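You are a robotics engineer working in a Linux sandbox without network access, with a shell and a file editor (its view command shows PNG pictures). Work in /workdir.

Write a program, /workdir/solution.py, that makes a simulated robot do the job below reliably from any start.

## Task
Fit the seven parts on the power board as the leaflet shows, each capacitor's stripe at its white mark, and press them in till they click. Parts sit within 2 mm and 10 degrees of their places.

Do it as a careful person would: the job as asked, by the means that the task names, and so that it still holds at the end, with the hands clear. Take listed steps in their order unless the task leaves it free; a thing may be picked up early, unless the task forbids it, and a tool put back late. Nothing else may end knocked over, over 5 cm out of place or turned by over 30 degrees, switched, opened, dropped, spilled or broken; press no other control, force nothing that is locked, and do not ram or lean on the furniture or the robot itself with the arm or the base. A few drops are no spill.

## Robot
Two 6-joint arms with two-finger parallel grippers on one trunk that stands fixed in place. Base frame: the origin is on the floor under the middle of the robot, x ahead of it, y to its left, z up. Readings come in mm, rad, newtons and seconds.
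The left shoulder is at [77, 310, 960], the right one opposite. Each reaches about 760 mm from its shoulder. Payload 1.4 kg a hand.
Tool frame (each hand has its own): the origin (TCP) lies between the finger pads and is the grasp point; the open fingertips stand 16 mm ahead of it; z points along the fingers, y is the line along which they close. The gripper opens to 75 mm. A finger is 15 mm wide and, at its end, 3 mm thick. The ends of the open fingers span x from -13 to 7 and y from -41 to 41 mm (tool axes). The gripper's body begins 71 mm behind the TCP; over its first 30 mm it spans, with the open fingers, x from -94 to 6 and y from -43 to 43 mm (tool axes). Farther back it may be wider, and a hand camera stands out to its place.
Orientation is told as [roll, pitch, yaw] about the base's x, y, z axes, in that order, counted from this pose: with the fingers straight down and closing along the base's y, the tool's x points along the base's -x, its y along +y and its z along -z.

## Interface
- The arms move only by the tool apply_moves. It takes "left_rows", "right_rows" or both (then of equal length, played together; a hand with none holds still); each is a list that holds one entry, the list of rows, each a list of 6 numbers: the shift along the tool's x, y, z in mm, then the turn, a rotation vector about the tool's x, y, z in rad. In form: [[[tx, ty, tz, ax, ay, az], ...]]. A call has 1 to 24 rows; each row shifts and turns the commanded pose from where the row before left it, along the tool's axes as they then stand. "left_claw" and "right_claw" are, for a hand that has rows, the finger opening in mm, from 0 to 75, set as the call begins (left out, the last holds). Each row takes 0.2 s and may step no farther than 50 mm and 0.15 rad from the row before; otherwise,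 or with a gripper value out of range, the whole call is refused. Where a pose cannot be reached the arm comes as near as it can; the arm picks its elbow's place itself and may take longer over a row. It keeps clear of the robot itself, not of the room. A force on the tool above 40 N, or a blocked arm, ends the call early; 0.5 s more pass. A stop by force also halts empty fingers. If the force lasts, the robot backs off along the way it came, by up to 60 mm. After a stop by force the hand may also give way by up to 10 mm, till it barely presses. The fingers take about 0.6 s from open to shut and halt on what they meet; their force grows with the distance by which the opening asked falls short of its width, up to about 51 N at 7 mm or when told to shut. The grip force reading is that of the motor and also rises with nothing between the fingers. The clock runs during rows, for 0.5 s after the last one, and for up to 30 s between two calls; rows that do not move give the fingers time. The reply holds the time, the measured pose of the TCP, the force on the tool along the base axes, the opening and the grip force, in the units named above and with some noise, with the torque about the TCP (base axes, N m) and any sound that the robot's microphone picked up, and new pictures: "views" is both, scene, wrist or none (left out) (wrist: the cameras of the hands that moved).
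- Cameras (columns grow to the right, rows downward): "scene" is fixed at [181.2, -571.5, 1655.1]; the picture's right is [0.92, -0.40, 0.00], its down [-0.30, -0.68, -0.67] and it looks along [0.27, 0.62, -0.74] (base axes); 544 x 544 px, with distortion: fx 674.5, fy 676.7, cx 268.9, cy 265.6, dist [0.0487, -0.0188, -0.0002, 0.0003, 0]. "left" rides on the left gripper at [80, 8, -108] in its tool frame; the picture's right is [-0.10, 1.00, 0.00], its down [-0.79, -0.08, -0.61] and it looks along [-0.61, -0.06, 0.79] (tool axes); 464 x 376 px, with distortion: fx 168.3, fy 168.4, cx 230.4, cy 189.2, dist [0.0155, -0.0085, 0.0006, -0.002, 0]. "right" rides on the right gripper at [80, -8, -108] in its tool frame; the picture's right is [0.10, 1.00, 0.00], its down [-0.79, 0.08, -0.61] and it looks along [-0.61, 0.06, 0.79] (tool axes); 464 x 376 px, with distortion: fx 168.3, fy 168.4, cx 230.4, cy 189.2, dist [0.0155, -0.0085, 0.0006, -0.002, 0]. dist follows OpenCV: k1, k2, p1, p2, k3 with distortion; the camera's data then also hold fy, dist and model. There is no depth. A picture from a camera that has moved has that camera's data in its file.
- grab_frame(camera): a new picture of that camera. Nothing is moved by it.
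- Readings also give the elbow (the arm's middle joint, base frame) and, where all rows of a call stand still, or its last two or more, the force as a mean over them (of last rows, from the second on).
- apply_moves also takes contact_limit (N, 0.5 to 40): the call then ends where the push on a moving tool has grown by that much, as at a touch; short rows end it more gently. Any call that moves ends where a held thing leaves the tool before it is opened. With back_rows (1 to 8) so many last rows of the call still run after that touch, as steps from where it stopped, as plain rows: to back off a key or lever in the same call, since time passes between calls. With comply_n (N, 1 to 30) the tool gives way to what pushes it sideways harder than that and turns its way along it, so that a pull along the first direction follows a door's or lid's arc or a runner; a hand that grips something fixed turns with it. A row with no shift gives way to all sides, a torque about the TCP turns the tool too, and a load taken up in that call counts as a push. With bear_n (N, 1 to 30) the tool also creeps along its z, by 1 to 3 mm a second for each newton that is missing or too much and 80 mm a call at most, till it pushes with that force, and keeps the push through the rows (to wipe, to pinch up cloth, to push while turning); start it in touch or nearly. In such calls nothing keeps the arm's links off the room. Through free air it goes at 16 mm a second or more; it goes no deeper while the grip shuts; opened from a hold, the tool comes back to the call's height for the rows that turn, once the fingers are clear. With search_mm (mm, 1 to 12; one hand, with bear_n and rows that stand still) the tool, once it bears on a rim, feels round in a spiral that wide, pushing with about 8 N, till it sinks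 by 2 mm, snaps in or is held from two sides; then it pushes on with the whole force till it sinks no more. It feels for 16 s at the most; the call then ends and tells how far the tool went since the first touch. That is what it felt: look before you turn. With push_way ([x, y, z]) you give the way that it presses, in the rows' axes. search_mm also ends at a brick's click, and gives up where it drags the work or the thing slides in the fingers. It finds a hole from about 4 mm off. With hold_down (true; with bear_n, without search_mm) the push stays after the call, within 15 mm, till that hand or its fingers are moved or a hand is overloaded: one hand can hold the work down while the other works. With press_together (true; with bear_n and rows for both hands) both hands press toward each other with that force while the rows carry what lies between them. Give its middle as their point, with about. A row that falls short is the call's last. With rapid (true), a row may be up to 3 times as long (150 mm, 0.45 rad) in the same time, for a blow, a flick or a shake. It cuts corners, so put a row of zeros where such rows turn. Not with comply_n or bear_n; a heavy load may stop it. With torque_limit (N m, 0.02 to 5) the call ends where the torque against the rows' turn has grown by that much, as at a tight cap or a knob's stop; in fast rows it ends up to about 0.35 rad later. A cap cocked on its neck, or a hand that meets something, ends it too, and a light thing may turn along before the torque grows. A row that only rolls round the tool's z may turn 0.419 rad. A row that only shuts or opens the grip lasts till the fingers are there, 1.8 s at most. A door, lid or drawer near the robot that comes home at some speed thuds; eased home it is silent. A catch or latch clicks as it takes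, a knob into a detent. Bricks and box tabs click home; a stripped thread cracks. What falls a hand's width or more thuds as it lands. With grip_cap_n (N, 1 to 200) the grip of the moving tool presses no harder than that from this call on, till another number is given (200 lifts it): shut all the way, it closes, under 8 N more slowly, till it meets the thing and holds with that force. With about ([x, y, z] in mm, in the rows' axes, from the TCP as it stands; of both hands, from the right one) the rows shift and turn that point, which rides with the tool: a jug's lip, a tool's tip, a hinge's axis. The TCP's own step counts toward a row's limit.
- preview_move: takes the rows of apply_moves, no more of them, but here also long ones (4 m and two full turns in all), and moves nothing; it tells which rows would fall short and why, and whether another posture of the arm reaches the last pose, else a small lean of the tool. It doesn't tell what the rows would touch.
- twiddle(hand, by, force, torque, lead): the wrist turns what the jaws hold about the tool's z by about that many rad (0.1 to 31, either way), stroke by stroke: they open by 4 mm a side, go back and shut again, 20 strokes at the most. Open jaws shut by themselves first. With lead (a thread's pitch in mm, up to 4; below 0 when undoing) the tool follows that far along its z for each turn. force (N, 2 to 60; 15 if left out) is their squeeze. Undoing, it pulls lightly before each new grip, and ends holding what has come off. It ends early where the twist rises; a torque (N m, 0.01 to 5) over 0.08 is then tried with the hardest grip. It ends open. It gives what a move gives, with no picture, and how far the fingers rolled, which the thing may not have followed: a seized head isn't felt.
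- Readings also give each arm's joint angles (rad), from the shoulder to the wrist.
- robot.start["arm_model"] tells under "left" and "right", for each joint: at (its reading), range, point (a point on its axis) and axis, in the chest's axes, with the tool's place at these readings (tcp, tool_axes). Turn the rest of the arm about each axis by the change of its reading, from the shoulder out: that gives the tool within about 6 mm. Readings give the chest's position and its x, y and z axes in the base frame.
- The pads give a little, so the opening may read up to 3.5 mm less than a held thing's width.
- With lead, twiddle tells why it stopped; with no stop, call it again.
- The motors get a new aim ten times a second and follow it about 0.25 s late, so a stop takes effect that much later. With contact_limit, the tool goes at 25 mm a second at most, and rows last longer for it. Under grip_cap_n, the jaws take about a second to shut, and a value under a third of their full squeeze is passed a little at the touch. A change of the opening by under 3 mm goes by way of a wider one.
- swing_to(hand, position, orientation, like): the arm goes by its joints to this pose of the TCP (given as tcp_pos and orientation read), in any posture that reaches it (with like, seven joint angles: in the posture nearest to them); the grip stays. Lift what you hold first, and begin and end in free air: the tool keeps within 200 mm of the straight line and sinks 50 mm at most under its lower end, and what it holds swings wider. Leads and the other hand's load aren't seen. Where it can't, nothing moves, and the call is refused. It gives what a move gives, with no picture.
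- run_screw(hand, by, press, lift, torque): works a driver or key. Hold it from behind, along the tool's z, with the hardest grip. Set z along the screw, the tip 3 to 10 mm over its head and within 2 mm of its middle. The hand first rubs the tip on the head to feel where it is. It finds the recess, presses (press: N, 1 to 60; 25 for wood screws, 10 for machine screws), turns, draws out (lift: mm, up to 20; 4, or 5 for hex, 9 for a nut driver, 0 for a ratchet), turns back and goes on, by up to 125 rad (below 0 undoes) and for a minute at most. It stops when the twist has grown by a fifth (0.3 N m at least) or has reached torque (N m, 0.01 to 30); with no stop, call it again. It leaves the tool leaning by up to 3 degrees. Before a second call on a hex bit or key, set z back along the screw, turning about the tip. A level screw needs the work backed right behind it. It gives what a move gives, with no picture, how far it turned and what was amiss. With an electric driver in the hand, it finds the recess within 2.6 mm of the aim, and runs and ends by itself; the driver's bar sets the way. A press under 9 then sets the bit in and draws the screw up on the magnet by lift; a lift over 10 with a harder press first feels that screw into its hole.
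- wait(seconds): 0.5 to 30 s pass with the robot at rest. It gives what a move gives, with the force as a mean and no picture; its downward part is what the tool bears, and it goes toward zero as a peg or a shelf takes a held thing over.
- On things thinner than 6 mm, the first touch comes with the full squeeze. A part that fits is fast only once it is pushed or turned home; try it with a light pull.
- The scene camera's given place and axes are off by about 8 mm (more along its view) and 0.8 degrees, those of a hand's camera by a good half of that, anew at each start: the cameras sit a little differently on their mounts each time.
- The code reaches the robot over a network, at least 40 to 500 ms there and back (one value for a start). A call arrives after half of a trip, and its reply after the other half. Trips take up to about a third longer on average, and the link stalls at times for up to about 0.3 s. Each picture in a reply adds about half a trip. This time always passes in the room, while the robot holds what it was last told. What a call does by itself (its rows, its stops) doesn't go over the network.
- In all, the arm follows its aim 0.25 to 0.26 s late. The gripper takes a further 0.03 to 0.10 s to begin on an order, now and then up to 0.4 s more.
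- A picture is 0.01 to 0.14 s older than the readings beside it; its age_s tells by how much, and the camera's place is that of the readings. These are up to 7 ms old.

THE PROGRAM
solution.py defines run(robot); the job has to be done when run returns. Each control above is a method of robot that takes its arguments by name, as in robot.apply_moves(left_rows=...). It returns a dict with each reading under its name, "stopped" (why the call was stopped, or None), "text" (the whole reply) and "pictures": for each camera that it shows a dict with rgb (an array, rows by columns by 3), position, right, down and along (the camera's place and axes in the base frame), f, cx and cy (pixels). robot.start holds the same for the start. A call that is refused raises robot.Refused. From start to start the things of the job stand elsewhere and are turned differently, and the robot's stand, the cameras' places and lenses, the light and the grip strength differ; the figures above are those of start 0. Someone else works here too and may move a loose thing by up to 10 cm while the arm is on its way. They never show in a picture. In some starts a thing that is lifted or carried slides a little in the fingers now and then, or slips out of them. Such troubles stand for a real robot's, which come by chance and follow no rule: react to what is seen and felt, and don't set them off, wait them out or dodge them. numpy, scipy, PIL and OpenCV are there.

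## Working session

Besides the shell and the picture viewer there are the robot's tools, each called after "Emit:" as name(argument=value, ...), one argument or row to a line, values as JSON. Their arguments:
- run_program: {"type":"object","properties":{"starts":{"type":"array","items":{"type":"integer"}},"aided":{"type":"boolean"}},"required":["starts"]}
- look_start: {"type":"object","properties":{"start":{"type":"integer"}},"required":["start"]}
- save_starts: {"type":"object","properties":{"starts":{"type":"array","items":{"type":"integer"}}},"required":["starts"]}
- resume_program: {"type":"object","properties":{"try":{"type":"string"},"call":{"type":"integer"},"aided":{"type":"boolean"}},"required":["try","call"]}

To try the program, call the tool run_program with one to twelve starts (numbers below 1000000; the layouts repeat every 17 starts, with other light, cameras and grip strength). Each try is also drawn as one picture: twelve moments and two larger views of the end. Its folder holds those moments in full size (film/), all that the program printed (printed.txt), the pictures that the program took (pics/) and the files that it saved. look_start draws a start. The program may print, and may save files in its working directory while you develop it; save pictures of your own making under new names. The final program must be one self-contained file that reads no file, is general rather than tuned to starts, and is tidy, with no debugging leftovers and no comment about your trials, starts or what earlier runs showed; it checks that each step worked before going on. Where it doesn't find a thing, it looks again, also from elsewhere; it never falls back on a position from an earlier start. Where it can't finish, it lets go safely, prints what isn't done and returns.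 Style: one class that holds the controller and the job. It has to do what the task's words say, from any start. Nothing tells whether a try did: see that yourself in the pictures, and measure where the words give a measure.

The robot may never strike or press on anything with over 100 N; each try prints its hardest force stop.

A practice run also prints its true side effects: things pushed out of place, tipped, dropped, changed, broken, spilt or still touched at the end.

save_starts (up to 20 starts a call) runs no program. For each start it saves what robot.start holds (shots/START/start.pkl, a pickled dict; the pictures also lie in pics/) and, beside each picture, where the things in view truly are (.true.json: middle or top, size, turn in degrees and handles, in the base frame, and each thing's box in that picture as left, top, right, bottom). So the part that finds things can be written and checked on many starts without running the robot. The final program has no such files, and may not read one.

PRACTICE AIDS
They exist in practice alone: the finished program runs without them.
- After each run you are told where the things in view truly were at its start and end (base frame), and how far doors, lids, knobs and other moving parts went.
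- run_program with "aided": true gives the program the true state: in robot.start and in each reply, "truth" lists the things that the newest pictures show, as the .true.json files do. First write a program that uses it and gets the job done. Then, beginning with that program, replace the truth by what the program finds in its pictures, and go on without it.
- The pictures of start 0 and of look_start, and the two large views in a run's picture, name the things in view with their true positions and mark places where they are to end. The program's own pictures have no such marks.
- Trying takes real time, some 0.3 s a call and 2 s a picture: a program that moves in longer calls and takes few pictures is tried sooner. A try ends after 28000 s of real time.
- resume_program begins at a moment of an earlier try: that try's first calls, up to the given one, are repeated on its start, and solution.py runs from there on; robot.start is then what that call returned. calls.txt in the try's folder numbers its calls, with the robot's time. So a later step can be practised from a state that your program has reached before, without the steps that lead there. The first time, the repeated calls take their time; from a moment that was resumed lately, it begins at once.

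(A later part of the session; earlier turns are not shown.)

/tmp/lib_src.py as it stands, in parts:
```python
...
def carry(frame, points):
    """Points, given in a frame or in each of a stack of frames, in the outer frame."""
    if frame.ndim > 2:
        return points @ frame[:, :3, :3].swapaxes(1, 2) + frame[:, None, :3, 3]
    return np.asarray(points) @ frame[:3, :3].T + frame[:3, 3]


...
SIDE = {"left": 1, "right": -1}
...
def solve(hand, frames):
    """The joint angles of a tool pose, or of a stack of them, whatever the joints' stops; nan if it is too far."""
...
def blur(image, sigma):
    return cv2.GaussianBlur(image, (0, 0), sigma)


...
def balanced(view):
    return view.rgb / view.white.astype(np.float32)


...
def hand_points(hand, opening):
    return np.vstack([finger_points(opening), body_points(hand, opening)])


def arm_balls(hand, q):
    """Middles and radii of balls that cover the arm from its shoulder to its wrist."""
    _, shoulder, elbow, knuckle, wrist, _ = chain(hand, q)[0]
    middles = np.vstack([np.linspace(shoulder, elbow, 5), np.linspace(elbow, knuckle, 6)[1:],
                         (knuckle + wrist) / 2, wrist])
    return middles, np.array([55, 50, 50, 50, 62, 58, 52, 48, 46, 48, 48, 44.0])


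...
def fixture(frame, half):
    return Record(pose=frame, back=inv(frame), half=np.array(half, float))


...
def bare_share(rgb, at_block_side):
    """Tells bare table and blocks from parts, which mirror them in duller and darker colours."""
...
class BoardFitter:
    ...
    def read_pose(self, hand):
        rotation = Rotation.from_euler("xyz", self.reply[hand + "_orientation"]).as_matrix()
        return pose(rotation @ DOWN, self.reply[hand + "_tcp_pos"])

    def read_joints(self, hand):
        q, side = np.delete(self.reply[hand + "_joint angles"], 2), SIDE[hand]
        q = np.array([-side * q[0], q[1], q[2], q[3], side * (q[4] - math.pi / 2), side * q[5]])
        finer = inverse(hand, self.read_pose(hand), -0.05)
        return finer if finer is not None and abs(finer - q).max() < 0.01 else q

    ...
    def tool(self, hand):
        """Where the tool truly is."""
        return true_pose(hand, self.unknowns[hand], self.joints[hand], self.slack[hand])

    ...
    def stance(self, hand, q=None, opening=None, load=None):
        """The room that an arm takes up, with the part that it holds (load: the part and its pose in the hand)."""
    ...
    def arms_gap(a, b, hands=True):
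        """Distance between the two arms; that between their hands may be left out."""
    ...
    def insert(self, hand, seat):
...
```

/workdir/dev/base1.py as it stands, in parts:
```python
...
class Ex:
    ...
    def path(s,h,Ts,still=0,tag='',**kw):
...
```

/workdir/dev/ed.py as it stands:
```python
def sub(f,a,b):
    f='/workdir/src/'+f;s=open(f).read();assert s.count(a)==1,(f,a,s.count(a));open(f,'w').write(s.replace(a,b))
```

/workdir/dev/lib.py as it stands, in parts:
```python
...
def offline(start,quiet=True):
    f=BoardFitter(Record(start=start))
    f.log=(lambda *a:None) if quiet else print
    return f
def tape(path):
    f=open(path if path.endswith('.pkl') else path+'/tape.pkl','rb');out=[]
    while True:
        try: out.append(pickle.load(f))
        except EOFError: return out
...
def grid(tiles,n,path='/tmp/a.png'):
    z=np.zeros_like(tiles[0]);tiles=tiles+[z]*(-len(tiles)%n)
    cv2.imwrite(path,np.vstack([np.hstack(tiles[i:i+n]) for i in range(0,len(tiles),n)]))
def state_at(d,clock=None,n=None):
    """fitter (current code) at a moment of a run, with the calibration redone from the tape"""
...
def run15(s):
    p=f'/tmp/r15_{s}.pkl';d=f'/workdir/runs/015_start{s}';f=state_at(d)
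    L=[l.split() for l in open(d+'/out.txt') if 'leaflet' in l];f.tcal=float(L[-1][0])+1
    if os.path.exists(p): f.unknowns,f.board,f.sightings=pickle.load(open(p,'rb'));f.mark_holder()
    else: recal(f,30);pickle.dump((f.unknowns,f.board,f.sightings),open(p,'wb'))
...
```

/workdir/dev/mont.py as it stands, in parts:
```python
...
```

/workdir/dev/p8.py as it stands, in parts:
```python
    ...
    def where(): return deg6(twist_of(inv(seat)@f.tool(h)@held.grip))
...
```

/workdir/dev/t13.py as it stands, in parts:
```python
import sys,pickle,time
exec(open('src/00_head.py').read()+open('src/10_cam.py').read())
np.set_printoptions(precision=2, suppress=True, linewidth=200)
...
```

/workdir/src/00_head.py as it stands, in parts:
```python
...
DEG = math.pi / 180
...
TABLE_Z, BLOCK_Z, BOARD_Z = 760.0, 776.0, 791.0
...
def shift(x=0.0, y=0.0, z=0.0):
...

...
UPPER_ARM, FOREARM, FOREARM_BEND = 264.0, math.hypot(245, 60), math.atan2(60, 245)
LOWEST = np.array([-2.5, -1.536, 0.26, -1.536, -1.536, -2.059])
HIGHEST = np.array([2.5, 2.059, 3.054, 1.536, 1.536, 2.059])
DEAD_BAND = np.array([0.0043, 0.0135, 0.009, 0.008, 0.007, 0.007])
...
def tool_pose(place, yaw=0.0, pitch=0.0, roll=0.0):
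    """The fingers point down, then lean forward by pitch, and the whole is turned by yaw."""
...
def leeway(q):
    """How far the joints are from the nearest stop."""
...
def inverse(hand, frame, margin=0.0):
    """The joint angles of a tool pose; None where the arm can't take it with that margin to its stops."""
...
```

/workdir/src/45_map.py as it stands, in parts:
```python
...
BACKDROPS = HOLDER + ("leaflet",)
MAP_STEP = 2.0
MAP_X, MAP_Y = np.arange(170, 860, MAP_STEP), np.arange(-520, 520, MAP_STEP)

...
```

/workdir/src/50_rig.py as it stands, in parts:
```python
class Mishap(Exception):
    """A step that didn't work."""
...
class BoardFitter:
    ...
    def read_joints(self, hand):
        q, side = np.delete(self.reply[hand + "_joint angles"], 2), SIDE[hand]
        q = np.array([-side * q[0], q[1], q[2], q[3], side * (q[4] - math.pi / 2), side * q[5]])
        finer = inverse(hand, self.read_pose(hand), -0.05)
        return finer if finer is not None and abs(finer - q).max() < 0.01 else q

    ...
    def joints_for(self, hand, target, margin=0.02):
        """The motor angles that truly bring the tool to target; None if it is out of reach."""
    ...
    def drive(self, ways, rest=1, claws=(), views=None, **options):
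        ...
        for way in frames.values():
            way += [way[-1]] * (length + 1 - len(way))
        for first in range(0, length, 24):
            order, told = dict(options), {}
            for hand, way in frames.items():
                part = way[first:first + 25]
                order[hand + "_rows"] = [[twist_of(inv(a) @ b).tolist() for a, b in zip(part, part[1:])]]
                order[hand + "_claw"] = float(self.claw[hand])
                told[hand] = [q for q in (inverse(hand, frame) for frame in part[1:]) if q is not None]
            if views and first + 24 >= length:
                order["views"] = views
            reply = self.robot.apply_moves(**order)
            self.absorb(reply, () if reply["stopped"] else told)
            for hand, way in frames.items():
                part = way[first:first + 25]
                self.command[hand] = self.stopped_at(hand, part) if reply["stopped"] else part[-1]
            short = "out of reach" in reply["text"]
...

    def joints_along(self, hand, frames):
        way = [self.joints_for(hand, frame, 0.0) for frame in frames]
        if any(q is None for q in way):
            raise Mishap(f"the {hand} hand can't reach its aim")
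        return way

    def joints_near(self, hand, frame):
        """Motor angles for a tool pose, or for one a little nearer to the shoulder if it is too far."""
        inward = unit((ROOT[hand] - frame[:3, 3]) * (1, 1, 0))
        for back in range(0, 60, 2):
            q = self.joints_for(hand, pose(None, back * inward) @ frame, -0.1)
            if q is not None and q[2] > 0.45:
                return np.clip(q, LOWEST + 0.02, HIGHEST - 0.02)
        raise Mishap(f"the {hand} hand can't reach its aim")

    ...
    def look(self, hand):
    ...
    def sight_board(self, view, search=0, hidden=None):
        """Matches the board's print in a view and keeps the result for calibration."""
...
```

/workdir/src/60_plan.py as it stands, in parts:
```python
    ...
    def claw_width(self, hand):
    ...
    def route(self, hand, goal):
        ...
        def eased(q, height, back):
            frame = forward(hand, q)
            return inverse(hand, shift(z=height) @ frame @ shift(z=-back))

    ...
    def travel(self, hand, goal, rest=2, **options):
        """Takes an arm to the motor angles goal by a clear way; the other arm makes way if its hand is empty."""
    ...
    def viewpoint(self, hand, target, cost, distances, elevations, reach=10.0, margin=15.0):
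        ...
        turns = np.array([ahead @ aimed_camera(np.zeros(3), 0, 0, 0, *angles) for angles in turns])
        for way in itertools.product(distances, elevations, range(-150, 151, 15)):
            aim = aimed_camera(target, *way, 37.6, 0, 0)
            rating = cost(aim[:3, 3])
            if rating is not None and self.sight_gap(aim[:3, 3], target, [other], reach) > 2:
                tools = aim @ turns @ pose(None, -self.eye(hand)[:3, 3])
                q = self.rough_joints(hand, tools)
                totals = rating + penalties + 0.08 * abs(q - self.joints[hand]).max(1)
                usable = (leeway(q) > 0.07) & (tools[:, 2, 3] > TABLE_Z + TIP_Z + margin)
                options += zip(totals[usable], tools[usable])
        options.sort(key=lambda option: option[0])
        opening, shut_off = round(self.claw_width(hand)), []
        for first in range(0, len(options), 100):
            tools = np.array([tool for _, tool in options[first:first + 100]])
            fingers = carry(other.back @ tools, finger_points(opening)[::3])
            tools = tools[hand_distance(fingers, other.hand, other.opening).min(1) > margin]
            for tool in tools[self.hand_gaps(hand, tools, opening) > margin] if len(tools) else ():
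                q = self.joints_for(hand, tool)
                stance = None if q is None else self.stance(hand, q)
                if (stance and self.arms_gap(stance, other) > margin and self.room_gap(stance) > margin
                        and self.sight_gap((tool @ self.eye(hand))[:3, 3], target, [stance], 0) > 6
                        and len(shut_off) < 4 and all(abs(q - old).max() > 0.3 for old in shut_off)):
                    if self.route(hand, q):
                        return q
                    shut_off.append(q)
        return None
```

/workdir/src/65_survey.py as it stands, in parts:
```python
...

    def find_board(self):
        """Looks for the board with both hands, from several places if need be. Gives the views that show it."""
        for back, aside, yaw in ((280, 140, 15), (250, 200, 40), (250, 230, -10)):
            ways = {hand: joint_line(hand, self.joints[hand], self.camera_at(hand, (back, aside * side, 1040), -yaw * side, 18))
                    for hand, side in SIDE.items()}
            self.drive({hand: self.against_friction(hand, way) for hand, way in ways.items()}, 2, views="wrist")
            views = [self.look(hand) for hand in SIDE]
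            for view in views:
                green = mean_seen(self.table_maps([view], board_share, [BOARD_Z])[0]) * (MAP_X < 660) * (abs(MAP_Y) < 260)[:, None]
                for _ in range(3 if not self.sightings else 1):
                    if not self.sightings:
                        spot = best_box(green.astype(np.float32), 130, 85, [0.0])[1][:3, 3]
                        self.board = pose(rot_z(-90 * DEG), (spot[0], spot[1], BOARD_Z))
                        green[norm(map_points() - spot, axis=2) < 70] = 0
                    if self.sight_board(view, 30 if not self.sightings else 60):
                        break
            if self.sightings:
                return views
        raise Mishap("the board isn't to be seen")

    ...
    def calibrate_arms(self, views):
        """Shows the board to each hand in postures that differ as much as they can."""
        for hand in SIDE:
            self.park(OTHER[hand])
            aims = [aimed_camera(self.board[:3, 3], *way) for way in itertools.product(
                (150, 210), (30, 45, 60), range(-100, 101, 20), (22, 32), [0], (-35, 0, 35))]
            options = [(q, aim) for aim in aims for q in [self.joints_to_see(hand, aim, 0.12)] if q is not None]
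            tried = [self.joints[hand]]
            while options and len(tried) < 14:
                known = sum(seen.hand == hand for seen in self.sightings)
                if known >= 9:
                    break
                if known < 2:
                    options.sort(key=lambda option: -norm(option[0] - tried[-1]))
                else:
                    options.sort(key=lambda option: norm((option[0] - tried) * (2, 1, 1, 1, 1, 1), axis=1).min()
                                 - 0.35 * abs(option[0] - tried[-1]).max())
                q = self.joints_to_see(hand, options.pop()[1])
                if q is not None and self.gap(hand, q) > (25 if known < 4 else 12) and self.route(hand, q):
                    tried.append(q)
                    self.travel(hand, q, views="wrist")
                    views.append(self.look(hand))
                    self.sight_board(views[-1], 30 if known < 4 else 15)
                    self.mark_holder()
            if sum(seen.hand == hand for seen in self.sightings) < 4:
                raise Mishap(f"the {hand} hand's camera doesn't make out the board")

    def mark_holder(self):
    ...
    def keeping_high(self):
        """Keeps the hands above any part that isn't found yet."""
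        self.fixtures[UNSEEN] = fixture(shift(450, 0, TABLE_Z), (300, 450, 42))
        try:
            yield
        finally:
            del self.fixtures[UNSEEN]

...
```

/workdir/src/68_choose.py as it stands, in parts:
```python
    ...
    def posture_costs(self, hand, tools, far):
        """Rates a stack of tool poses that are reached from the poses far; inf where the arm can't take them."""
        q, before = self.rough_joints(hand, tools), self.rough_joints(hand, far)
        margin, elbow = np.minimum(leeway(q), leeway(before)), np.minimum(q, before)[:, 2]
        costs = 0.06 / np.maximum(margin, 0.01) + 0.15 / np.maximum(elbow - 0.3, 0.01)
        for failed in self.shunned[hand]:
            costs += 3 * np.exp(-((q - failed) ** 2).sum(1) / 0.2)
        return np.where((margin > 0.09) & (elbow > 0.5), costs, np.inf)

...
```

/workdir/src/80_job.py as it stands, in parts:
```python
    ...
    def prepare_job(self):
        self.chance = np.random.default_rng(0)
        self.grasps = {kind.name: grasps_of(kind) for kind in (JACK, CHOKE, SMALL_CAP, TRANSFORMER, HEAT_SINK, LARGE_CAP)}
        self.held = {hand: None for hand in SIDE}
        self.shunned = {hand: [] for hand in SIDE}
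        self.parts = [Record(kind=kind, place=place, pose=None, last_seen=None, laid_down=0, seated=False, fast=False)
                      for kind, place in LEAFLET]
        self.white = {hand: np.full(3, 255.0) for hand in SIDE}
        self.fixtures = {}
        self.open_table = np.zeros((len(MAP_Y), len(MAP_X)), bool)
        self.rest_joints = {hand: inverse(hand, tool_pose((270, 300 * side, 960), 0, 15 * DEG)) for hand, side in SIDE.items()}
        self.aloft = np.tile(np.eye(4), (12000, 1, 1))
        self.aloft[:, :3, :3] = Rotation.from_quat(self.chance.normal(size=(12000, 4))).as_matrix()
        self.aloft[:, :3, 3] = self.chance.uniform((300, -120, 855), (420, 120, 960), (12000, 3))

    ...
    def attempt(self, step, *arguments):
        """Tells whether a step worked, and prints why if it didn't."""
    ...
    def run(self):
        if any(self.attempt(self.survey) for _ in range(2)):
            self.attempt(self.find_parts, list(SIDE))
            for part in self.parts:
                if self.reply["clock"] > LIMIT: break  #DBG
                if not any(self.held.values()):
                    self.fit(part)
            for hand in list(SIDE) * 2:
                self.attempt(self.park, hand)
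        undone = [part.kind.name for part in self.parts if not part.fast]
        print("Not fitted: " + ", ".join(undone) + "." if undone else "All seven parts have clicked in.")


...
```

View /tmp/a.png

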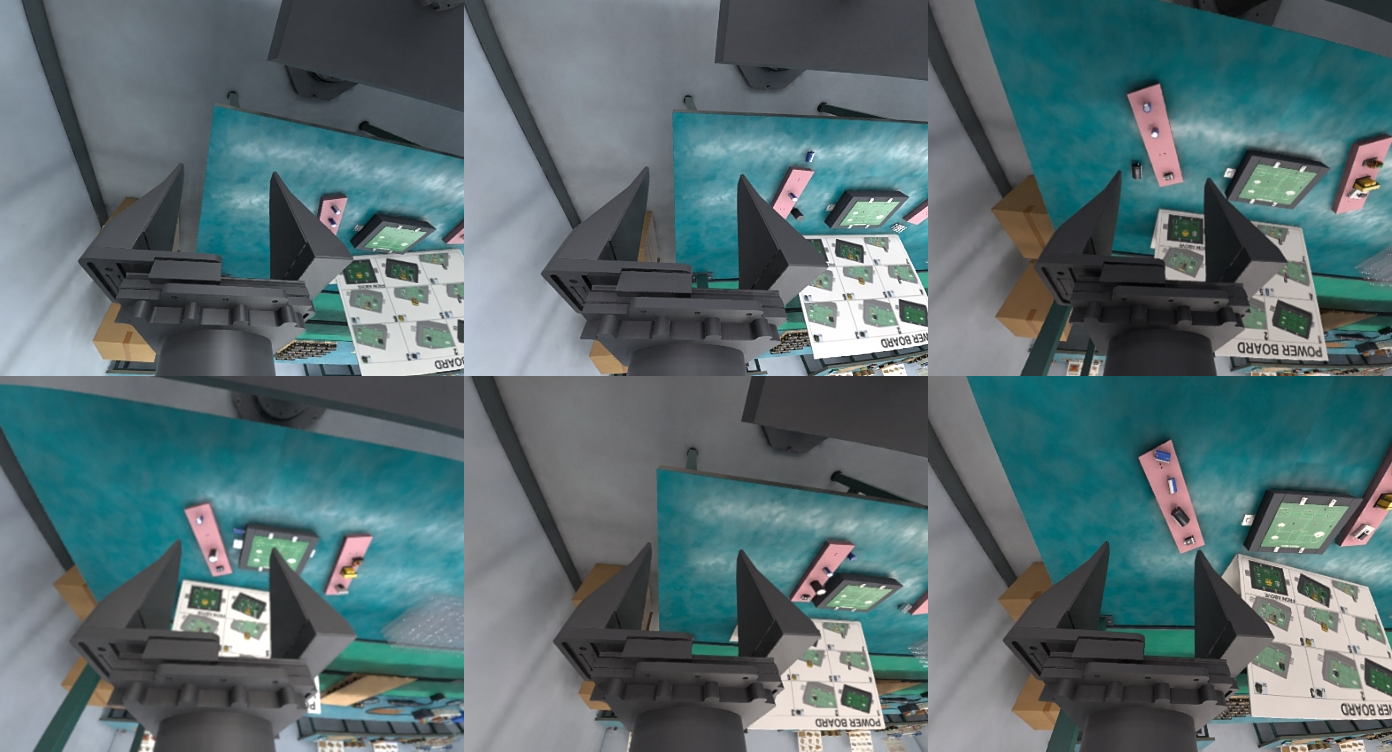

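```bash
cd /workdir; cat > /tmp/t.py <<'E'
exec(open('/workdir/dev/lib.py').read())
import glob
for d in sorted(glob.glob('/workdir/runs/015_start*')):
    T=tape(d);f=offline(T[0][4])
    print(d[-4:],'start tools',np.rint(f.tool('left')[:3,3]),np.rint(f.tool('right')[:3,3]))
    for i,name,k,tag,r in T:
        if i and r.get('stopped') or (i and 'would meet' in r.get('text','')):
            f.reply=r
            for h in SIDE: f.joints[h]=f.read_joints(h)
            h='right' if r.get('stopped') else 'left'
            t=f.read_pose(h);P=carry(t,hand_points(h,75));B,R=arm_balls(h,f.joints[h])
            far=P[P[:,0].argmax()]
            print('   ',i,h,'tcp',np.rint(t[:3,3]),'far pt',np.rint(far),'low',np.rint(P[P[:,2].argmin()]),'ball',np.rint(B[(B[:,0]+R).argmax()]),'F',np.rint(r[h+'_ft_force']), '' if r.get('stopped') else ('gap',f.arms_gap(f.stance('left'),f.stance('right')),np.rint(f.read_pose('right')[:3,3])))
E
OMP_NUM_THREADS=1 timeout 500 python3 /tmp/t.py
```

```text
1717 start tools [271. 449. 981.] [ 252. -476.  981.]
1718 start tools [292. 411. 982.] [ 280. -180. 1029.]
    69 right tcp [ 730. -505. 1104.] far pt [ 762. -506. 1134.] low [ 729. -507. 1060.] ball [ 577. -468. 1173.] F [-0.  0.  1.] 
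1720 start tools [262.  79. 984.] [ 252. -473.  981.]
    64 right tcp [ 769. -370.  872.] far pt [ 808. -383.  887.] low [ 756. -349.  835.] ball [ 638. -426.  967.] F [3. 1. 0.] 
    97 right tcp [ 790. -387.  906.] far pt [ 819. -376.  937.] low [ 791. -400.  864.] ball [ 637. -413.  980.] F [2. 0. 0.] 
    113 right tcp [ 793. -383.  887.] far pt [ 822. -371.  918.] low [ 794. -395.  845.] ball [ 643. -417.  963.] F [ 2. -1. -0.] 
    148 right tcp [ 793. -384.  892.] far pt [ 822. -373.  923.] low [ 794. -397.  850.] ball [ 641. -413.  967.] F [ 1.  0. -0.] 
    209 right tcp [ 794. -383.  883.] far pt [ 822. -372.  913.] low [ 794. -395.  841.] ball [ 643. -414.  960.] F [ 3.  0. -0.] 
1722 start tools [266. 459. 982.] [ 258. -468.  981.]
    59 right tcp [ 782. -376.  893.] far pt [ 811. -362.  922.] low [ 781. -393.  853.] ball [ 630. -392.  973.] F [-3.  0.  2.] 
    98 right tcp [ 782. -378.  888.] far pt [ 811. -364.  917.] low [ 781. -395.  847.] ball [ 631. -395.  968.] F [-3.  1.  2.] 
    133 right tcp [ 782. -360.  895.] far pt [ 809. -340.  923.] low [ 784. -377.  855.] ball [ 642. -411.  981.] F [ 2. -1. -0.] 
1723 start tools [310. 117. 984.] [ 244. -484. 1007.]
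    112 right tcp [ 536. -471.  787.] far pt [ 592. -435.  831.] low [ 497. -475.  767.] ball [ 521. -417.  949.] F [-0.  1.  2.] 
    135 right tcp [ 788. -450.  830.] far pt [ 822. -434.  851.] low [ 780. -467.  791.] ball [ 642. -428.  919.] F [ 1. -0. -0.] 
    159 right tcp [ 809. -376.  950.] far pt [ 831. -358.  982.] low [ 700. -308.  897.] ball [ 650. -410. 1004.] F [-4.  1. -1.] 
1725 start tools [292. 414. 981.] [ 326. -221.  983.]
1726 start tools [289. 418. 981.] [ 298. -257.  983.]
1727 start tools [271.  38. 984.] [ 329. -215.  983.]
    131 right tcp [ 786. -455.  915.] far pt [ 817. -435.  939.] low [ 785. -471.  875.] ball [ 631. -449.  988.] F [-9.  1.  3.] 
    142 right tcp [ 793. -472.  912.] far pt [ 827. -462.  937.] low [ 788. -487.  871.] ball [ 643. -426.  983.] F [ 1. -1.  0.] 
    156 right tcp [ 787. -450.  922.] far pt [ 816. -431.  949.] low [ 788. -464.  881.] ball [ 630. -457.  992.] F [-1. -0. -0.] 
    181 right tcp [ 748. -426. 1037.] far pt [ 766. -449. 1069.] low [ 693. -383.  996.] ball [ 609. -347. 1101.] F [ 1. -0.  0.] 
1728 start tools [264.  60. 984.] [ 247. -479.  981.]
    62 right tcp [ 778. -440.  901.] far pt [ 805. -427.  932.] low [ 779. -456.  861.] ball [ 624. -464.  976.] F [-2. -1.  1.] 
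    118 right tcp [ 781. -415.  816.] far pt [ 808. -397.  845.] low [ 781. -431.  776.] ball [ 638. -460.  902.] F [ 4. -1. -2.] 
1729 start tools [270. -17. 986.] [ 333. -348.  983.]
    7 left tcp [408. -96. 923.] far pt [ 434.  -87. 1050.] low [ 412. -127.  892.] ball [ 318. -148. 1060.] F [-1.  2. -1.] ('gap', np.float64(46.19089143559535), array([ 267., -300.,  960.]))
    12 left tcp [389. -86. 865.] far pt [437. -94. 987.] low [ 383. -115.  833.] ball [ 312. -133. 1048.] F [-2.  2.  1.] ('gap', np.float64(51.161227265461434), array([ 269., -299.,  959.]))
1732 start tools [311. 121. 983.] [ 325. -221.  983.]
1733 start tools [295. 407. 980.] [ 332. -212.  983.]
```

```bash
cd /workdir; cat > /tmp/t.py <<'E'
exec(open('/workdir/dev/lib.py').read())
import re
for s in (1720,1722):
    d=f'/workdir/runs/015_start{s}';f=state_at(d);T=f.T
    for i,name,k,tag,r in T:
        if i and 'out of reach' in r.get('text',''):
            line_=[l for l in r['text'].split('\n') if 'out of reach' in l][0];h=line_.split()[0];row=int(re.search(r'row (\d+)',line_).group(1))
            print(s,i,line_[50:200]);F=f.paths[i][h]
            for j in range(max(0,row-2),min(len(F),row+2)): print('   ',j,solve(h,F[j]),np.rint(F[j][:3,3]))
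            f.reply=r;print('    at',f.read_joints(h),r[h+'_joint angles'],'prev',T[i-1][1],T[i-1][4].get(h+'_joint angles'))
    del f,T
E
OMP_NUM_THREADS=1 timeout 500 python3 /tmp/t.py; python3 -c "
import pickle;s=pickle.load(open('/workdir/shots/0/start.pkl','rb'));print([ (j['range']) for j in s['arm_model']['right']['joints']] if 'joints' in s['arm_model']['right'] else s['arm_model']['right'])"
```

```text
1720 75 arm can: row 2 (row 2: joint 6 at its end (1 is at the shoulder); short by 21.0 mm and 0.0 rad)
    0 [ 0.48  0.59  1.69  1.03 -0.76 -1.96] [ 429. -206.  844.]
    1 [ 0.5   0.59  1.6   1.13 -0.78 -2.02] [ 437. -193.  865.]
    2 [ 0.52  0.56  1.53  1.24 -0.78 -2.05] [ 434. -187.  893.]
    3 [ 0.51  0.55  1.56  1.21 -0.73 -1.93] [ 426. -189.  885.]
    at [ 0.51  0.63  1.58  1.13 -0.8  -2.05] [0.51, 0.63, 0.0, 1.58, 1.133, 2.374, 2.049] prev apply_moves [0.48, 0.637, 0.0, 1.67, 1.007, 2.36, 1.988]
1720 124 arm can: row 2 (row 2: joint 6 at its end (1 is at the shoulder); short by 10.0 mm and 0.017 rad)
    0 [ 0.48  0.58  1.7   1.03 -0.76 -1.96] [ 427. -206.  844.]
    1 [ 0.5   0.58  1.58  1.18 -0.75 -2.02] [ 432. -193.  874.]
    2 [ 0.52  0.55  1.51  1.29 -0.75 -2.05] [ 428. -187.  901.]
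    3 [ 0.5   0.54  1.54  1.26 -0.7  -1.93] [ 420. -188.  893.]
    at [ 0.51  0.58  1.52  1.25 -0.76 -2.05] [0.51, 0.585, 0.0, 1.518, 1.257, 2.332, 2.049] prev apply_moves [0.48, 0.616, 0.0, 1.66, 1.054, 2.334, 1.991]
1720 166 arm can: row 3 (row 3: the arm can't take that pose from this posture; short by 22.0 mm and 0.052 rad)
    1 [ 0.34  1.25  0.43  1.38 -0.59 -1.77] [ 595. -172.  842.]
    2 [ 0.32  1.27  0.37  1.32 -0.61 -1.76] [ 623. -175.  854.]
    3 [ 0.29  1.24  0.37  1.27 -0.64 -1.75] [ 639. -193.  875.]
    4 [ 0.27  1.21  0.37  1.23 -0.68 -1.74] [ 653. -211.  898.]
    at [ 0.32  1.36  0.28  1.39 -0.61 -1.77] [0.318, 1.361, 0.0, 0.274, 1.388, 2.183, 1.775] prev apply_moves [0.354, 1.312, 0.0, 0.356, 1.365, 2.138, 1.78]
1722 76 arm can: row 10 (row 10: joint 4 at its end (1 is at the shoulder); short by 10.0 mm and 0.105 rad)
    8 [ 0.5   0.93  0.95  1.49 -0.64 -1.59] [ 471. -151.  875.]
    9 [ 0.5   0.93  0.93  1.51 -0.69 -1.7 ] [ 477. -153.  878.]
    10 [ 0.51  0.94  0.92  1.52 -0.74 -1.81] [ 484. -155.  881.]
    11 [ 0.51  0.95  0.91  1.54 -0.79 -1.91] [ 492. -157.  885.]
    at [ 0.5   0.96  0.9   1.52 -0.68 -1.72] [0.504, 0.956, 0.0, 0.899, 1.524, 2.25, 1.717] prev apply_moves [0.449, 0.894, 0.0, 0.995, 1.398, 1.805, 0.761]
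1722 161 rm can: row 8 (row 8: joint 4 at its end (1 is at the shoulder); short by 4.0 mm and 0.052 rad)
    6 [-0.09  0.89  0.93  1.48  0.49  1.75] [507. 301. 884.]
    7 [-0.09  0.9   0.91  1.51  0.52  1.85] [510. 307. 886.]
    8 [-0.09  0.91  0.9   1.54  0.56  1.95] [512. 313. 888.]
    9 [-0.07  0.92  1.02  1.4   0.56  1.92] [511. 322. 855.]
    at [-0.09  0.92  0.87  1.5   0.53  1.88] [0.087, 0.916, 0.0, 0.867, 1.503, 2.098, 1.881] prev apply_moves [0.066, 0.853, 0.0, 0.97, 1.358, 1.817, 1.122]
{'at': [-0.63617, 0.08238, 0.0, 1.72578, 1.3254, 1.58162, -0.62989], 'range': [[-2.58309, 3.01942], [-1.53589, 2.05949], [0.0, 0.0], [0.03491, 3.05433], [-1.53589, 1.53589], [0.03491, 3.10669], [-2.05949, 2.05949]], 'point': [[60.0, -300.0, -40.9], [76.1, -311.9, 0.0], [76.1, -311.9, 0.0], [93.6, -324.8, 263.1], [296.5, -474.6, 263.8], [328.7, -498.5, 190.2], [296.9, -475.5, 154.5]], 'axis': [[0.0, 0.0, 1.0], [0.5941, 0.8044, 0.0], [0.0, 0.0, 0.0], [0.5941, 0.8044, 0.0], [0.5941, 0.8044, 0.0], [-0.8044, 0.5941, -0.0081], [0.0001, -0.0136, -0.9999]], 'slides': [False, False, False, False, False, False, False], 'tcp': [252.9, -477.0, 23.5], 'tool_axes': [[-1.0, 0.0063, -0.0002], [0.0063, 0.9999, -0.0136], [0.0001, -0.0136, -0.9999]]}
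```

```bash
cd /workdir; cat > /tmp/e.py <<'E'
import sys;sys.path.insert(0,'/workdir/dev')
from ed import sub
sub('00_head.py','''LOWEST = np.array([-2.5, -1.536, 0.26, -1.536, -1.536, -2.059])
HIGHEST = np.array([2.5, 2.059, 3.054, 1.536, 1.536, 2.059])''','''LOWEST = np.array([-2.5, -1.51, 0.39, -1.51, -1.51, -2.035])
HIGHEST = np.array([2.5, 2.03, 3.03, 1.51, 1.51, 2.035])''')
sub('68_choose.py','''costs = 0.06 / np.maximum(margin, 0.01) + 0.15 / np.maximum(elbow - 0.3, 0.01)''','''costs = 0.05 / np.maximum(margin, 0.01) + 0.1 / np.maximum(elbow - 0.3, 0.01)''')
sub('68_choose.py','''np.where((margin > 0.09) & (elbow > 0.5), costs, np.inf)''','''np.where((margin > 0.065) & (elbow > 0.5), costs, np.inf)''')
sub('50_rig.py','''finer = inverse(hand, self.read_pose(hand), -0.05)''','''finer = inverse(hand, self.read_pose(hand), -0.2)''')
sub('50_rig.py','''told[hand] = [q for q in (inverse(hand, frame) for frame in part[1:]) if q is not None]''','''told[hand] = [q for q in (inverse(hand, frame, -0.2) for frame in part[1:]) if q is not None]''')
sub('50_rig.py','''return np.clip(q, LOWEST + 0.02, HIGHEST - 0.02)''','''return np.clip(q, LOWEST + 0.01, HIGHEST - 0.01)''')
sub('50_rig.py','''    def joints_along(self, hand, frames):
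        way = [self.joints_for(hand, frame, 0.0) for frame in frames]
        if any(q is None for q in way):
            raise Mishap(f"the {hand} hand can't reach its aim")
        return way

''','')
sub('60_plan.py','''return inverse(hand, shift(z=height) @ frame @ shift(z=-back))''','''return inverse(hand, shift(z=height) @ frame @ shift(z=-back), 0.03)''')
sub('60_plan.py','''usable = (leeway(q) > 0.07)''','''usable = (leeway(q) > 0.05)''')
sub('80_job.py','''self.fixtures = {}''','''self.fixtures = dict(SURROUNDINGS)''')
sub('80_job.py','''tool_pose((270, 300 * side, 960), 0, 15 * DEG)''','''tool_pose((265, 400 * side, 960), 0, 15 * DEG)''')
sub('45_map.py','''MAP_STEP = 2.0
''','''# Where the hands never go: to the conveyor behind the table, the upright at its far right and the trays at its far left.
SURROUNDINGS = dict(conveyor=fixture(shift(1065, 0, 1000), (300, 1200, 700)),
                    upright=fixture(shift(1010, -730, 1000), (300, 410, 700)),
                    trays=fixture(shift(800, 860, TABLE_Z), (300, 400, 90)))
MAP_STEP = 2.0
''')
sub('65_survey.py','''fixture(shift(450, 0, TABLE_Z), (300, 450, 42))''','''fixture(shift(480, 0, TABLE_Z), (330, 650, 42))''')
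sub('65_survey.py','''        for part in self.parts:
            if part.pose is not None:
                middle = carry(part.pose, part.kind.middle)
                taken[''','''        taken *= np.min([away[name] for name in SURROUNDINGS], 0) > 10
        for part in self.parts:
            if part.pose is not None:
                middle = carry(part.pose, part.kind.middle)
                taken[''')
sub('65_survey.py','''                    tried.append(q)
                    self.travel(hand, q, views="wrist")
                    views.append(self.look(hand))
                    self.sight_board(views[-1], 30 if known < 4 else 15)
                    self.mark_holder()''','''                    tried.append(q)
                    if self.attempt(self.look_from, hand, q, views):
                        self.sight_board(views[-1], 30 if known < 4 else 15)
                        self.mark_holder()''')
sub('65_survey.py','''                    break
                self.travel(hand, q, views="wrist")
                views.append(self.look(hand))
''','''                    break
                self.attempt(self.look_from, hand, q, views)
''')
sub('65_survey.py','''    def find_board(self):''','''    def look_from(self, hand, q, views):
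        self.travel(hand, q, views="wrist")
        views.append(self.look(hand))

    def find_board(self):''')
sub('60_plan.py','''        opening, shut_off = round(self.claw_width(hand)), []
''','''        opening, shut_off = round(self.claw_width(hand)), list(self.shunned[hand])
''')
sub('60_plan.py','''and len(shut_off) < 4 and all(''','''and len(shut_off) < len(self.shunned[hand]) + 4 and all(''')
E
python3 /tmp/e.py; grep -n "joints_along" src/*; cat > /tmp/t.py <<'E'
exec(open('/workdir/dev/lib.py').read())
s=int(sys.argv[1]);f=run15(s);d=f'/workdir/runs/015_start{s}'
L=[l for l in open(d+'/out.txt')]
print(''.join(l[:200] if l.endswith('\n') and len(l)<200 else l[:200]+'\n' for l in L if 'sight' not in l)[:2500])
print([(v.hand[0],v.n,int(v.clock or 0)) for v in f.V])
E
OMP_NUM_THREADS=1 timeout 500 python3 /tmp/t.py 1726
```

```text
7 leaflet 1.08 [692.47  -2.01 760.  ] -4.50
96 leaflet 1.62 [688.57 -69.37 760.  ] -7.50
112 block left 1.48 [506.46 216.46 760.  ] -75.00
158 block left 1.27 [506.38 215.59 760.  ] -76.00
172 block right 0.85 [ 422.3  -214.22  760.  ] -115.00
208 block right 1.30 [ 423.86 -210.96  760.  ] -117.00
208 spot [ 400. -182.  784.] [('heat sink', -12038, np.float64(0.42), 8854), ('heat sink', -11923, np.float64(0.42), 8875), ('heat sink', -10917, np.float64(0.46), 8884), ('heat sink', -10108, np.floa
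208 !!! no such method
208 ===== barrel jack 44.69
228 block left 1.55 [506.38 215.59 760.  ] -76.00
280 block left 1.28 [506.38 215.59 760.  ] -76.00
294 block right 0.99 [ 423.14 -212.41  760.  ] -115.00
340 block right 1.15 [ 422.95 -212.74  760.  ] -117.00
340 spot [506. 216. 784.] [('transformer', -17770, np.float64(0.17), 9740), ('transformer', -17598, np.float64(0.18), 9739), ('ring choke', -7672, np.float64(0.73), 6408)]
340 !!! no such method
361 block left 1.49 [506.46 216.46 760.  ] -75.00
404 block left 1.23 [506.46 216.46 760.  ] -75.00
419 block right 0.81 [ 422.3  -214.22  760.  ] -115.00
455 block right 1.01 [ 423.94 -210.75  760.  ] -116.00
455 spot [ 502. -234.  784.] [('large capacitor', -5044, np.float64(0.36), 7336), ('large capacitor', -4758, np.float64(0.37), 7133), ('large capacitor', -4671, np.float64(0.46), 6712), ('large capaci
455 spot [ 442. -212.  784.] [('large capacitor', -4974, np.float64(0.29), 5906), ('large capacitor', -4934, np.float64(0.3), 5898), ('large capacitor', -4519, np.float64(0.35), 6023), ('large capacit
455 spot [ 596. -232.  772.] [('small capacitor', 84, np.float64(0.15), 1228), ('small capacitor', 93, np.float64(0.13), 1230), ('small capacitor', 105, np.float64(0.15), 1197), ('small capacitor', 15
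455 spot [578. 270. 772.] []
455 spot [ 386. -176.  784.] [('small capacitor', -1030, np.float64(0.26), 2949), ('small capacitor', -1008, np.float64(0.25), 2858), ('small capacitor', -984, np.float64(0.26), 2847), ('small capacit
455 spot [ 484. -220.  784.] [('large capacitor', -5408, np.float64(0.44), 7488), ('large capacitor', -4735, np.float64(0.48), 7621), ('large capacitor', -4705, np.float64(0.47), 7736), ('large capaci
455 spot [566. 230. 784.] [('barrel jack', -1664, np.float64(0.34), 2949), ('barrel jack', -1643, np.float64(0.32), 2958), ('barrel jack', -1633, np.float64(0.33), 2972), ('barrel jack', -1592, np.flo
455 spot [454. 202. 784.] [('ring choke', -5498, np.float64(0.3), 4276), ('ring choke', -4047, np.f
[('r', 0, 0), ('l', 0, 0), ('r', 1, 7), ('l', 1, 7), ('l', 3, 14), ('l', 4, 19), ('l', 5, 23), ('l', 6, 27), ('l', 7, 33), ('l', 8, 36), ('l', 9, 40), ('l', 10, 45), ('r', 12, 54), ('r', 13, 56), ('r', 14, 61), ('r', 15, 65), ('r', 17, 73), ('r', 18, 77), ('r', 19, 80), ('r', 20, 83), ('r', 21, 88), ('r', 22, 92), ('r', 23, 96), ('l', 25, 106), ('l', 26, 112), ('l', 27, 117), ('l', 29, 128), ('l', 30, 132), ('l', 32, 143), ('l', 34, 158), ('r', 36, 166), ('r', 37, 172), ('r', 38, 178), ('r', 40, 189), ('r', 41, 193), ('r', 42, 196), ('r', 44, 207), ('l', 46, 222), ('l', 47, 228), ('l', 48, 234), ('l', 50, 245), ('l', 51, 248), ('l', 53, 262), ('l', 56, 279), ('r', 58, 287), ('r', 59, 293), ('r', 60, 300), ('r', 62, 312), ('r', 63, 314), ('r', 64, 317), ('r', 66, 328), ('r', 68, 339), ('l', 70, 355), ('l', 71, 361), ('l', 72, 367), ('l', 74, 378), ('l', 75, 382), ('l', 77, 393), ('l', 79, 404), ('r', 81, 412), ('r', 82, 418), ('r', 83, 425), ('r', 85, 437), ('r', 86, 440), ('r', 87, 443), ('r', 89, 455), ('l', 91, 493), ('l', 92, 499), ('l', 93, 505), ('l',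 95, 517), ('l', 96, 521), ('l', 98, 532), ('l', 100, 542), ('r', 102, 550), ('r', 103, 555), ('r', 104, 562), ('r', 106, 573), ('r', 107, 575), ('r', 108, 579), ('r', 110, 591), ('l', 112, 610), ('l', 113, 616), ('l', 114, 622), ('l', 116, 634), ('l', 117, 639), ('l', 119, 649), ('l', 121, 660), ('r', 123, 668), ('r', 124, 674), ('r', 125, 682), ('r', 127, 693), ('r', 128, 695), ('r', 129, 699), ('r', 131, 711), ('l', 133, 737), ('l', 134, 743), ('l', 135, 750), ('l', 137, 761), ('l', 138, 766), ('l', 140, 777), ('l', 142, 788), ('r', 144, 797), ('r', 145, 803), ('r', 146, 810), ('r', 148, 821), ('r', 149, 824), ('r', 150, 828), ('r', 152, 840), ('l', 154, 854), ('l', 155, 860), ('l', 156, 867), ('l', 158, 879), ('l', 159, 883), ('l', 161, 894), ('r', 163, 902), ('r', 164, 907), ('r', 165, 914), ('r', 167, 925), ('r', 168, 928), ('r', 169, 931), ('r', 170, 935), ('r', 172, 947)]
```

```bash
cd /workdir; cat > /tmp/t.py <<'E'
exec(open('/workdir/dev/lib.py').read())
f=run15(1726)
V=[v for v in f.V if v.clock and 100<v.clock<209]
print([(v.hand[0],np.rint(v.white)) for v in V])
S=[V[i] for i in (3,9,10)]
tiles=[v.rgb[...,::-1] for v in S]+[np.uint8(255*np.clip(balanced(v),0,1))[...,::-1] for v in S]
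tiles+=[cv2.cvtColor(np.uint8(255*bare_share(blur(balanced(v),.6),False)),cv2.COLOR_GRAY2BGR) for v in S]
grid(tiles,3)
E
OMP_NUM_THREADS=1 timeout 500 python3 /tmp/t.py
```

```text
[('l', array([375., 442., 425.])), ('l', array([344., 381., 364.])), ('l', array([343., 385., 367.])), ('l', array([306., 333., 320.])), ('l', array([260., 283., 271.])), ('l', array([303., 333., 318.])), ('l', array([276., 302., 291.])), ('r', array([325., 354., 347.])), ('r', array([325., 350., 362.])), ('r', array([371., 408., 404.])), ('r', array([371., 402., 395.])), ('r', array([347., 377., 367.])), ('r', array([371., 402., 391.])), ('r', array([374., 431., 418.]))]
```

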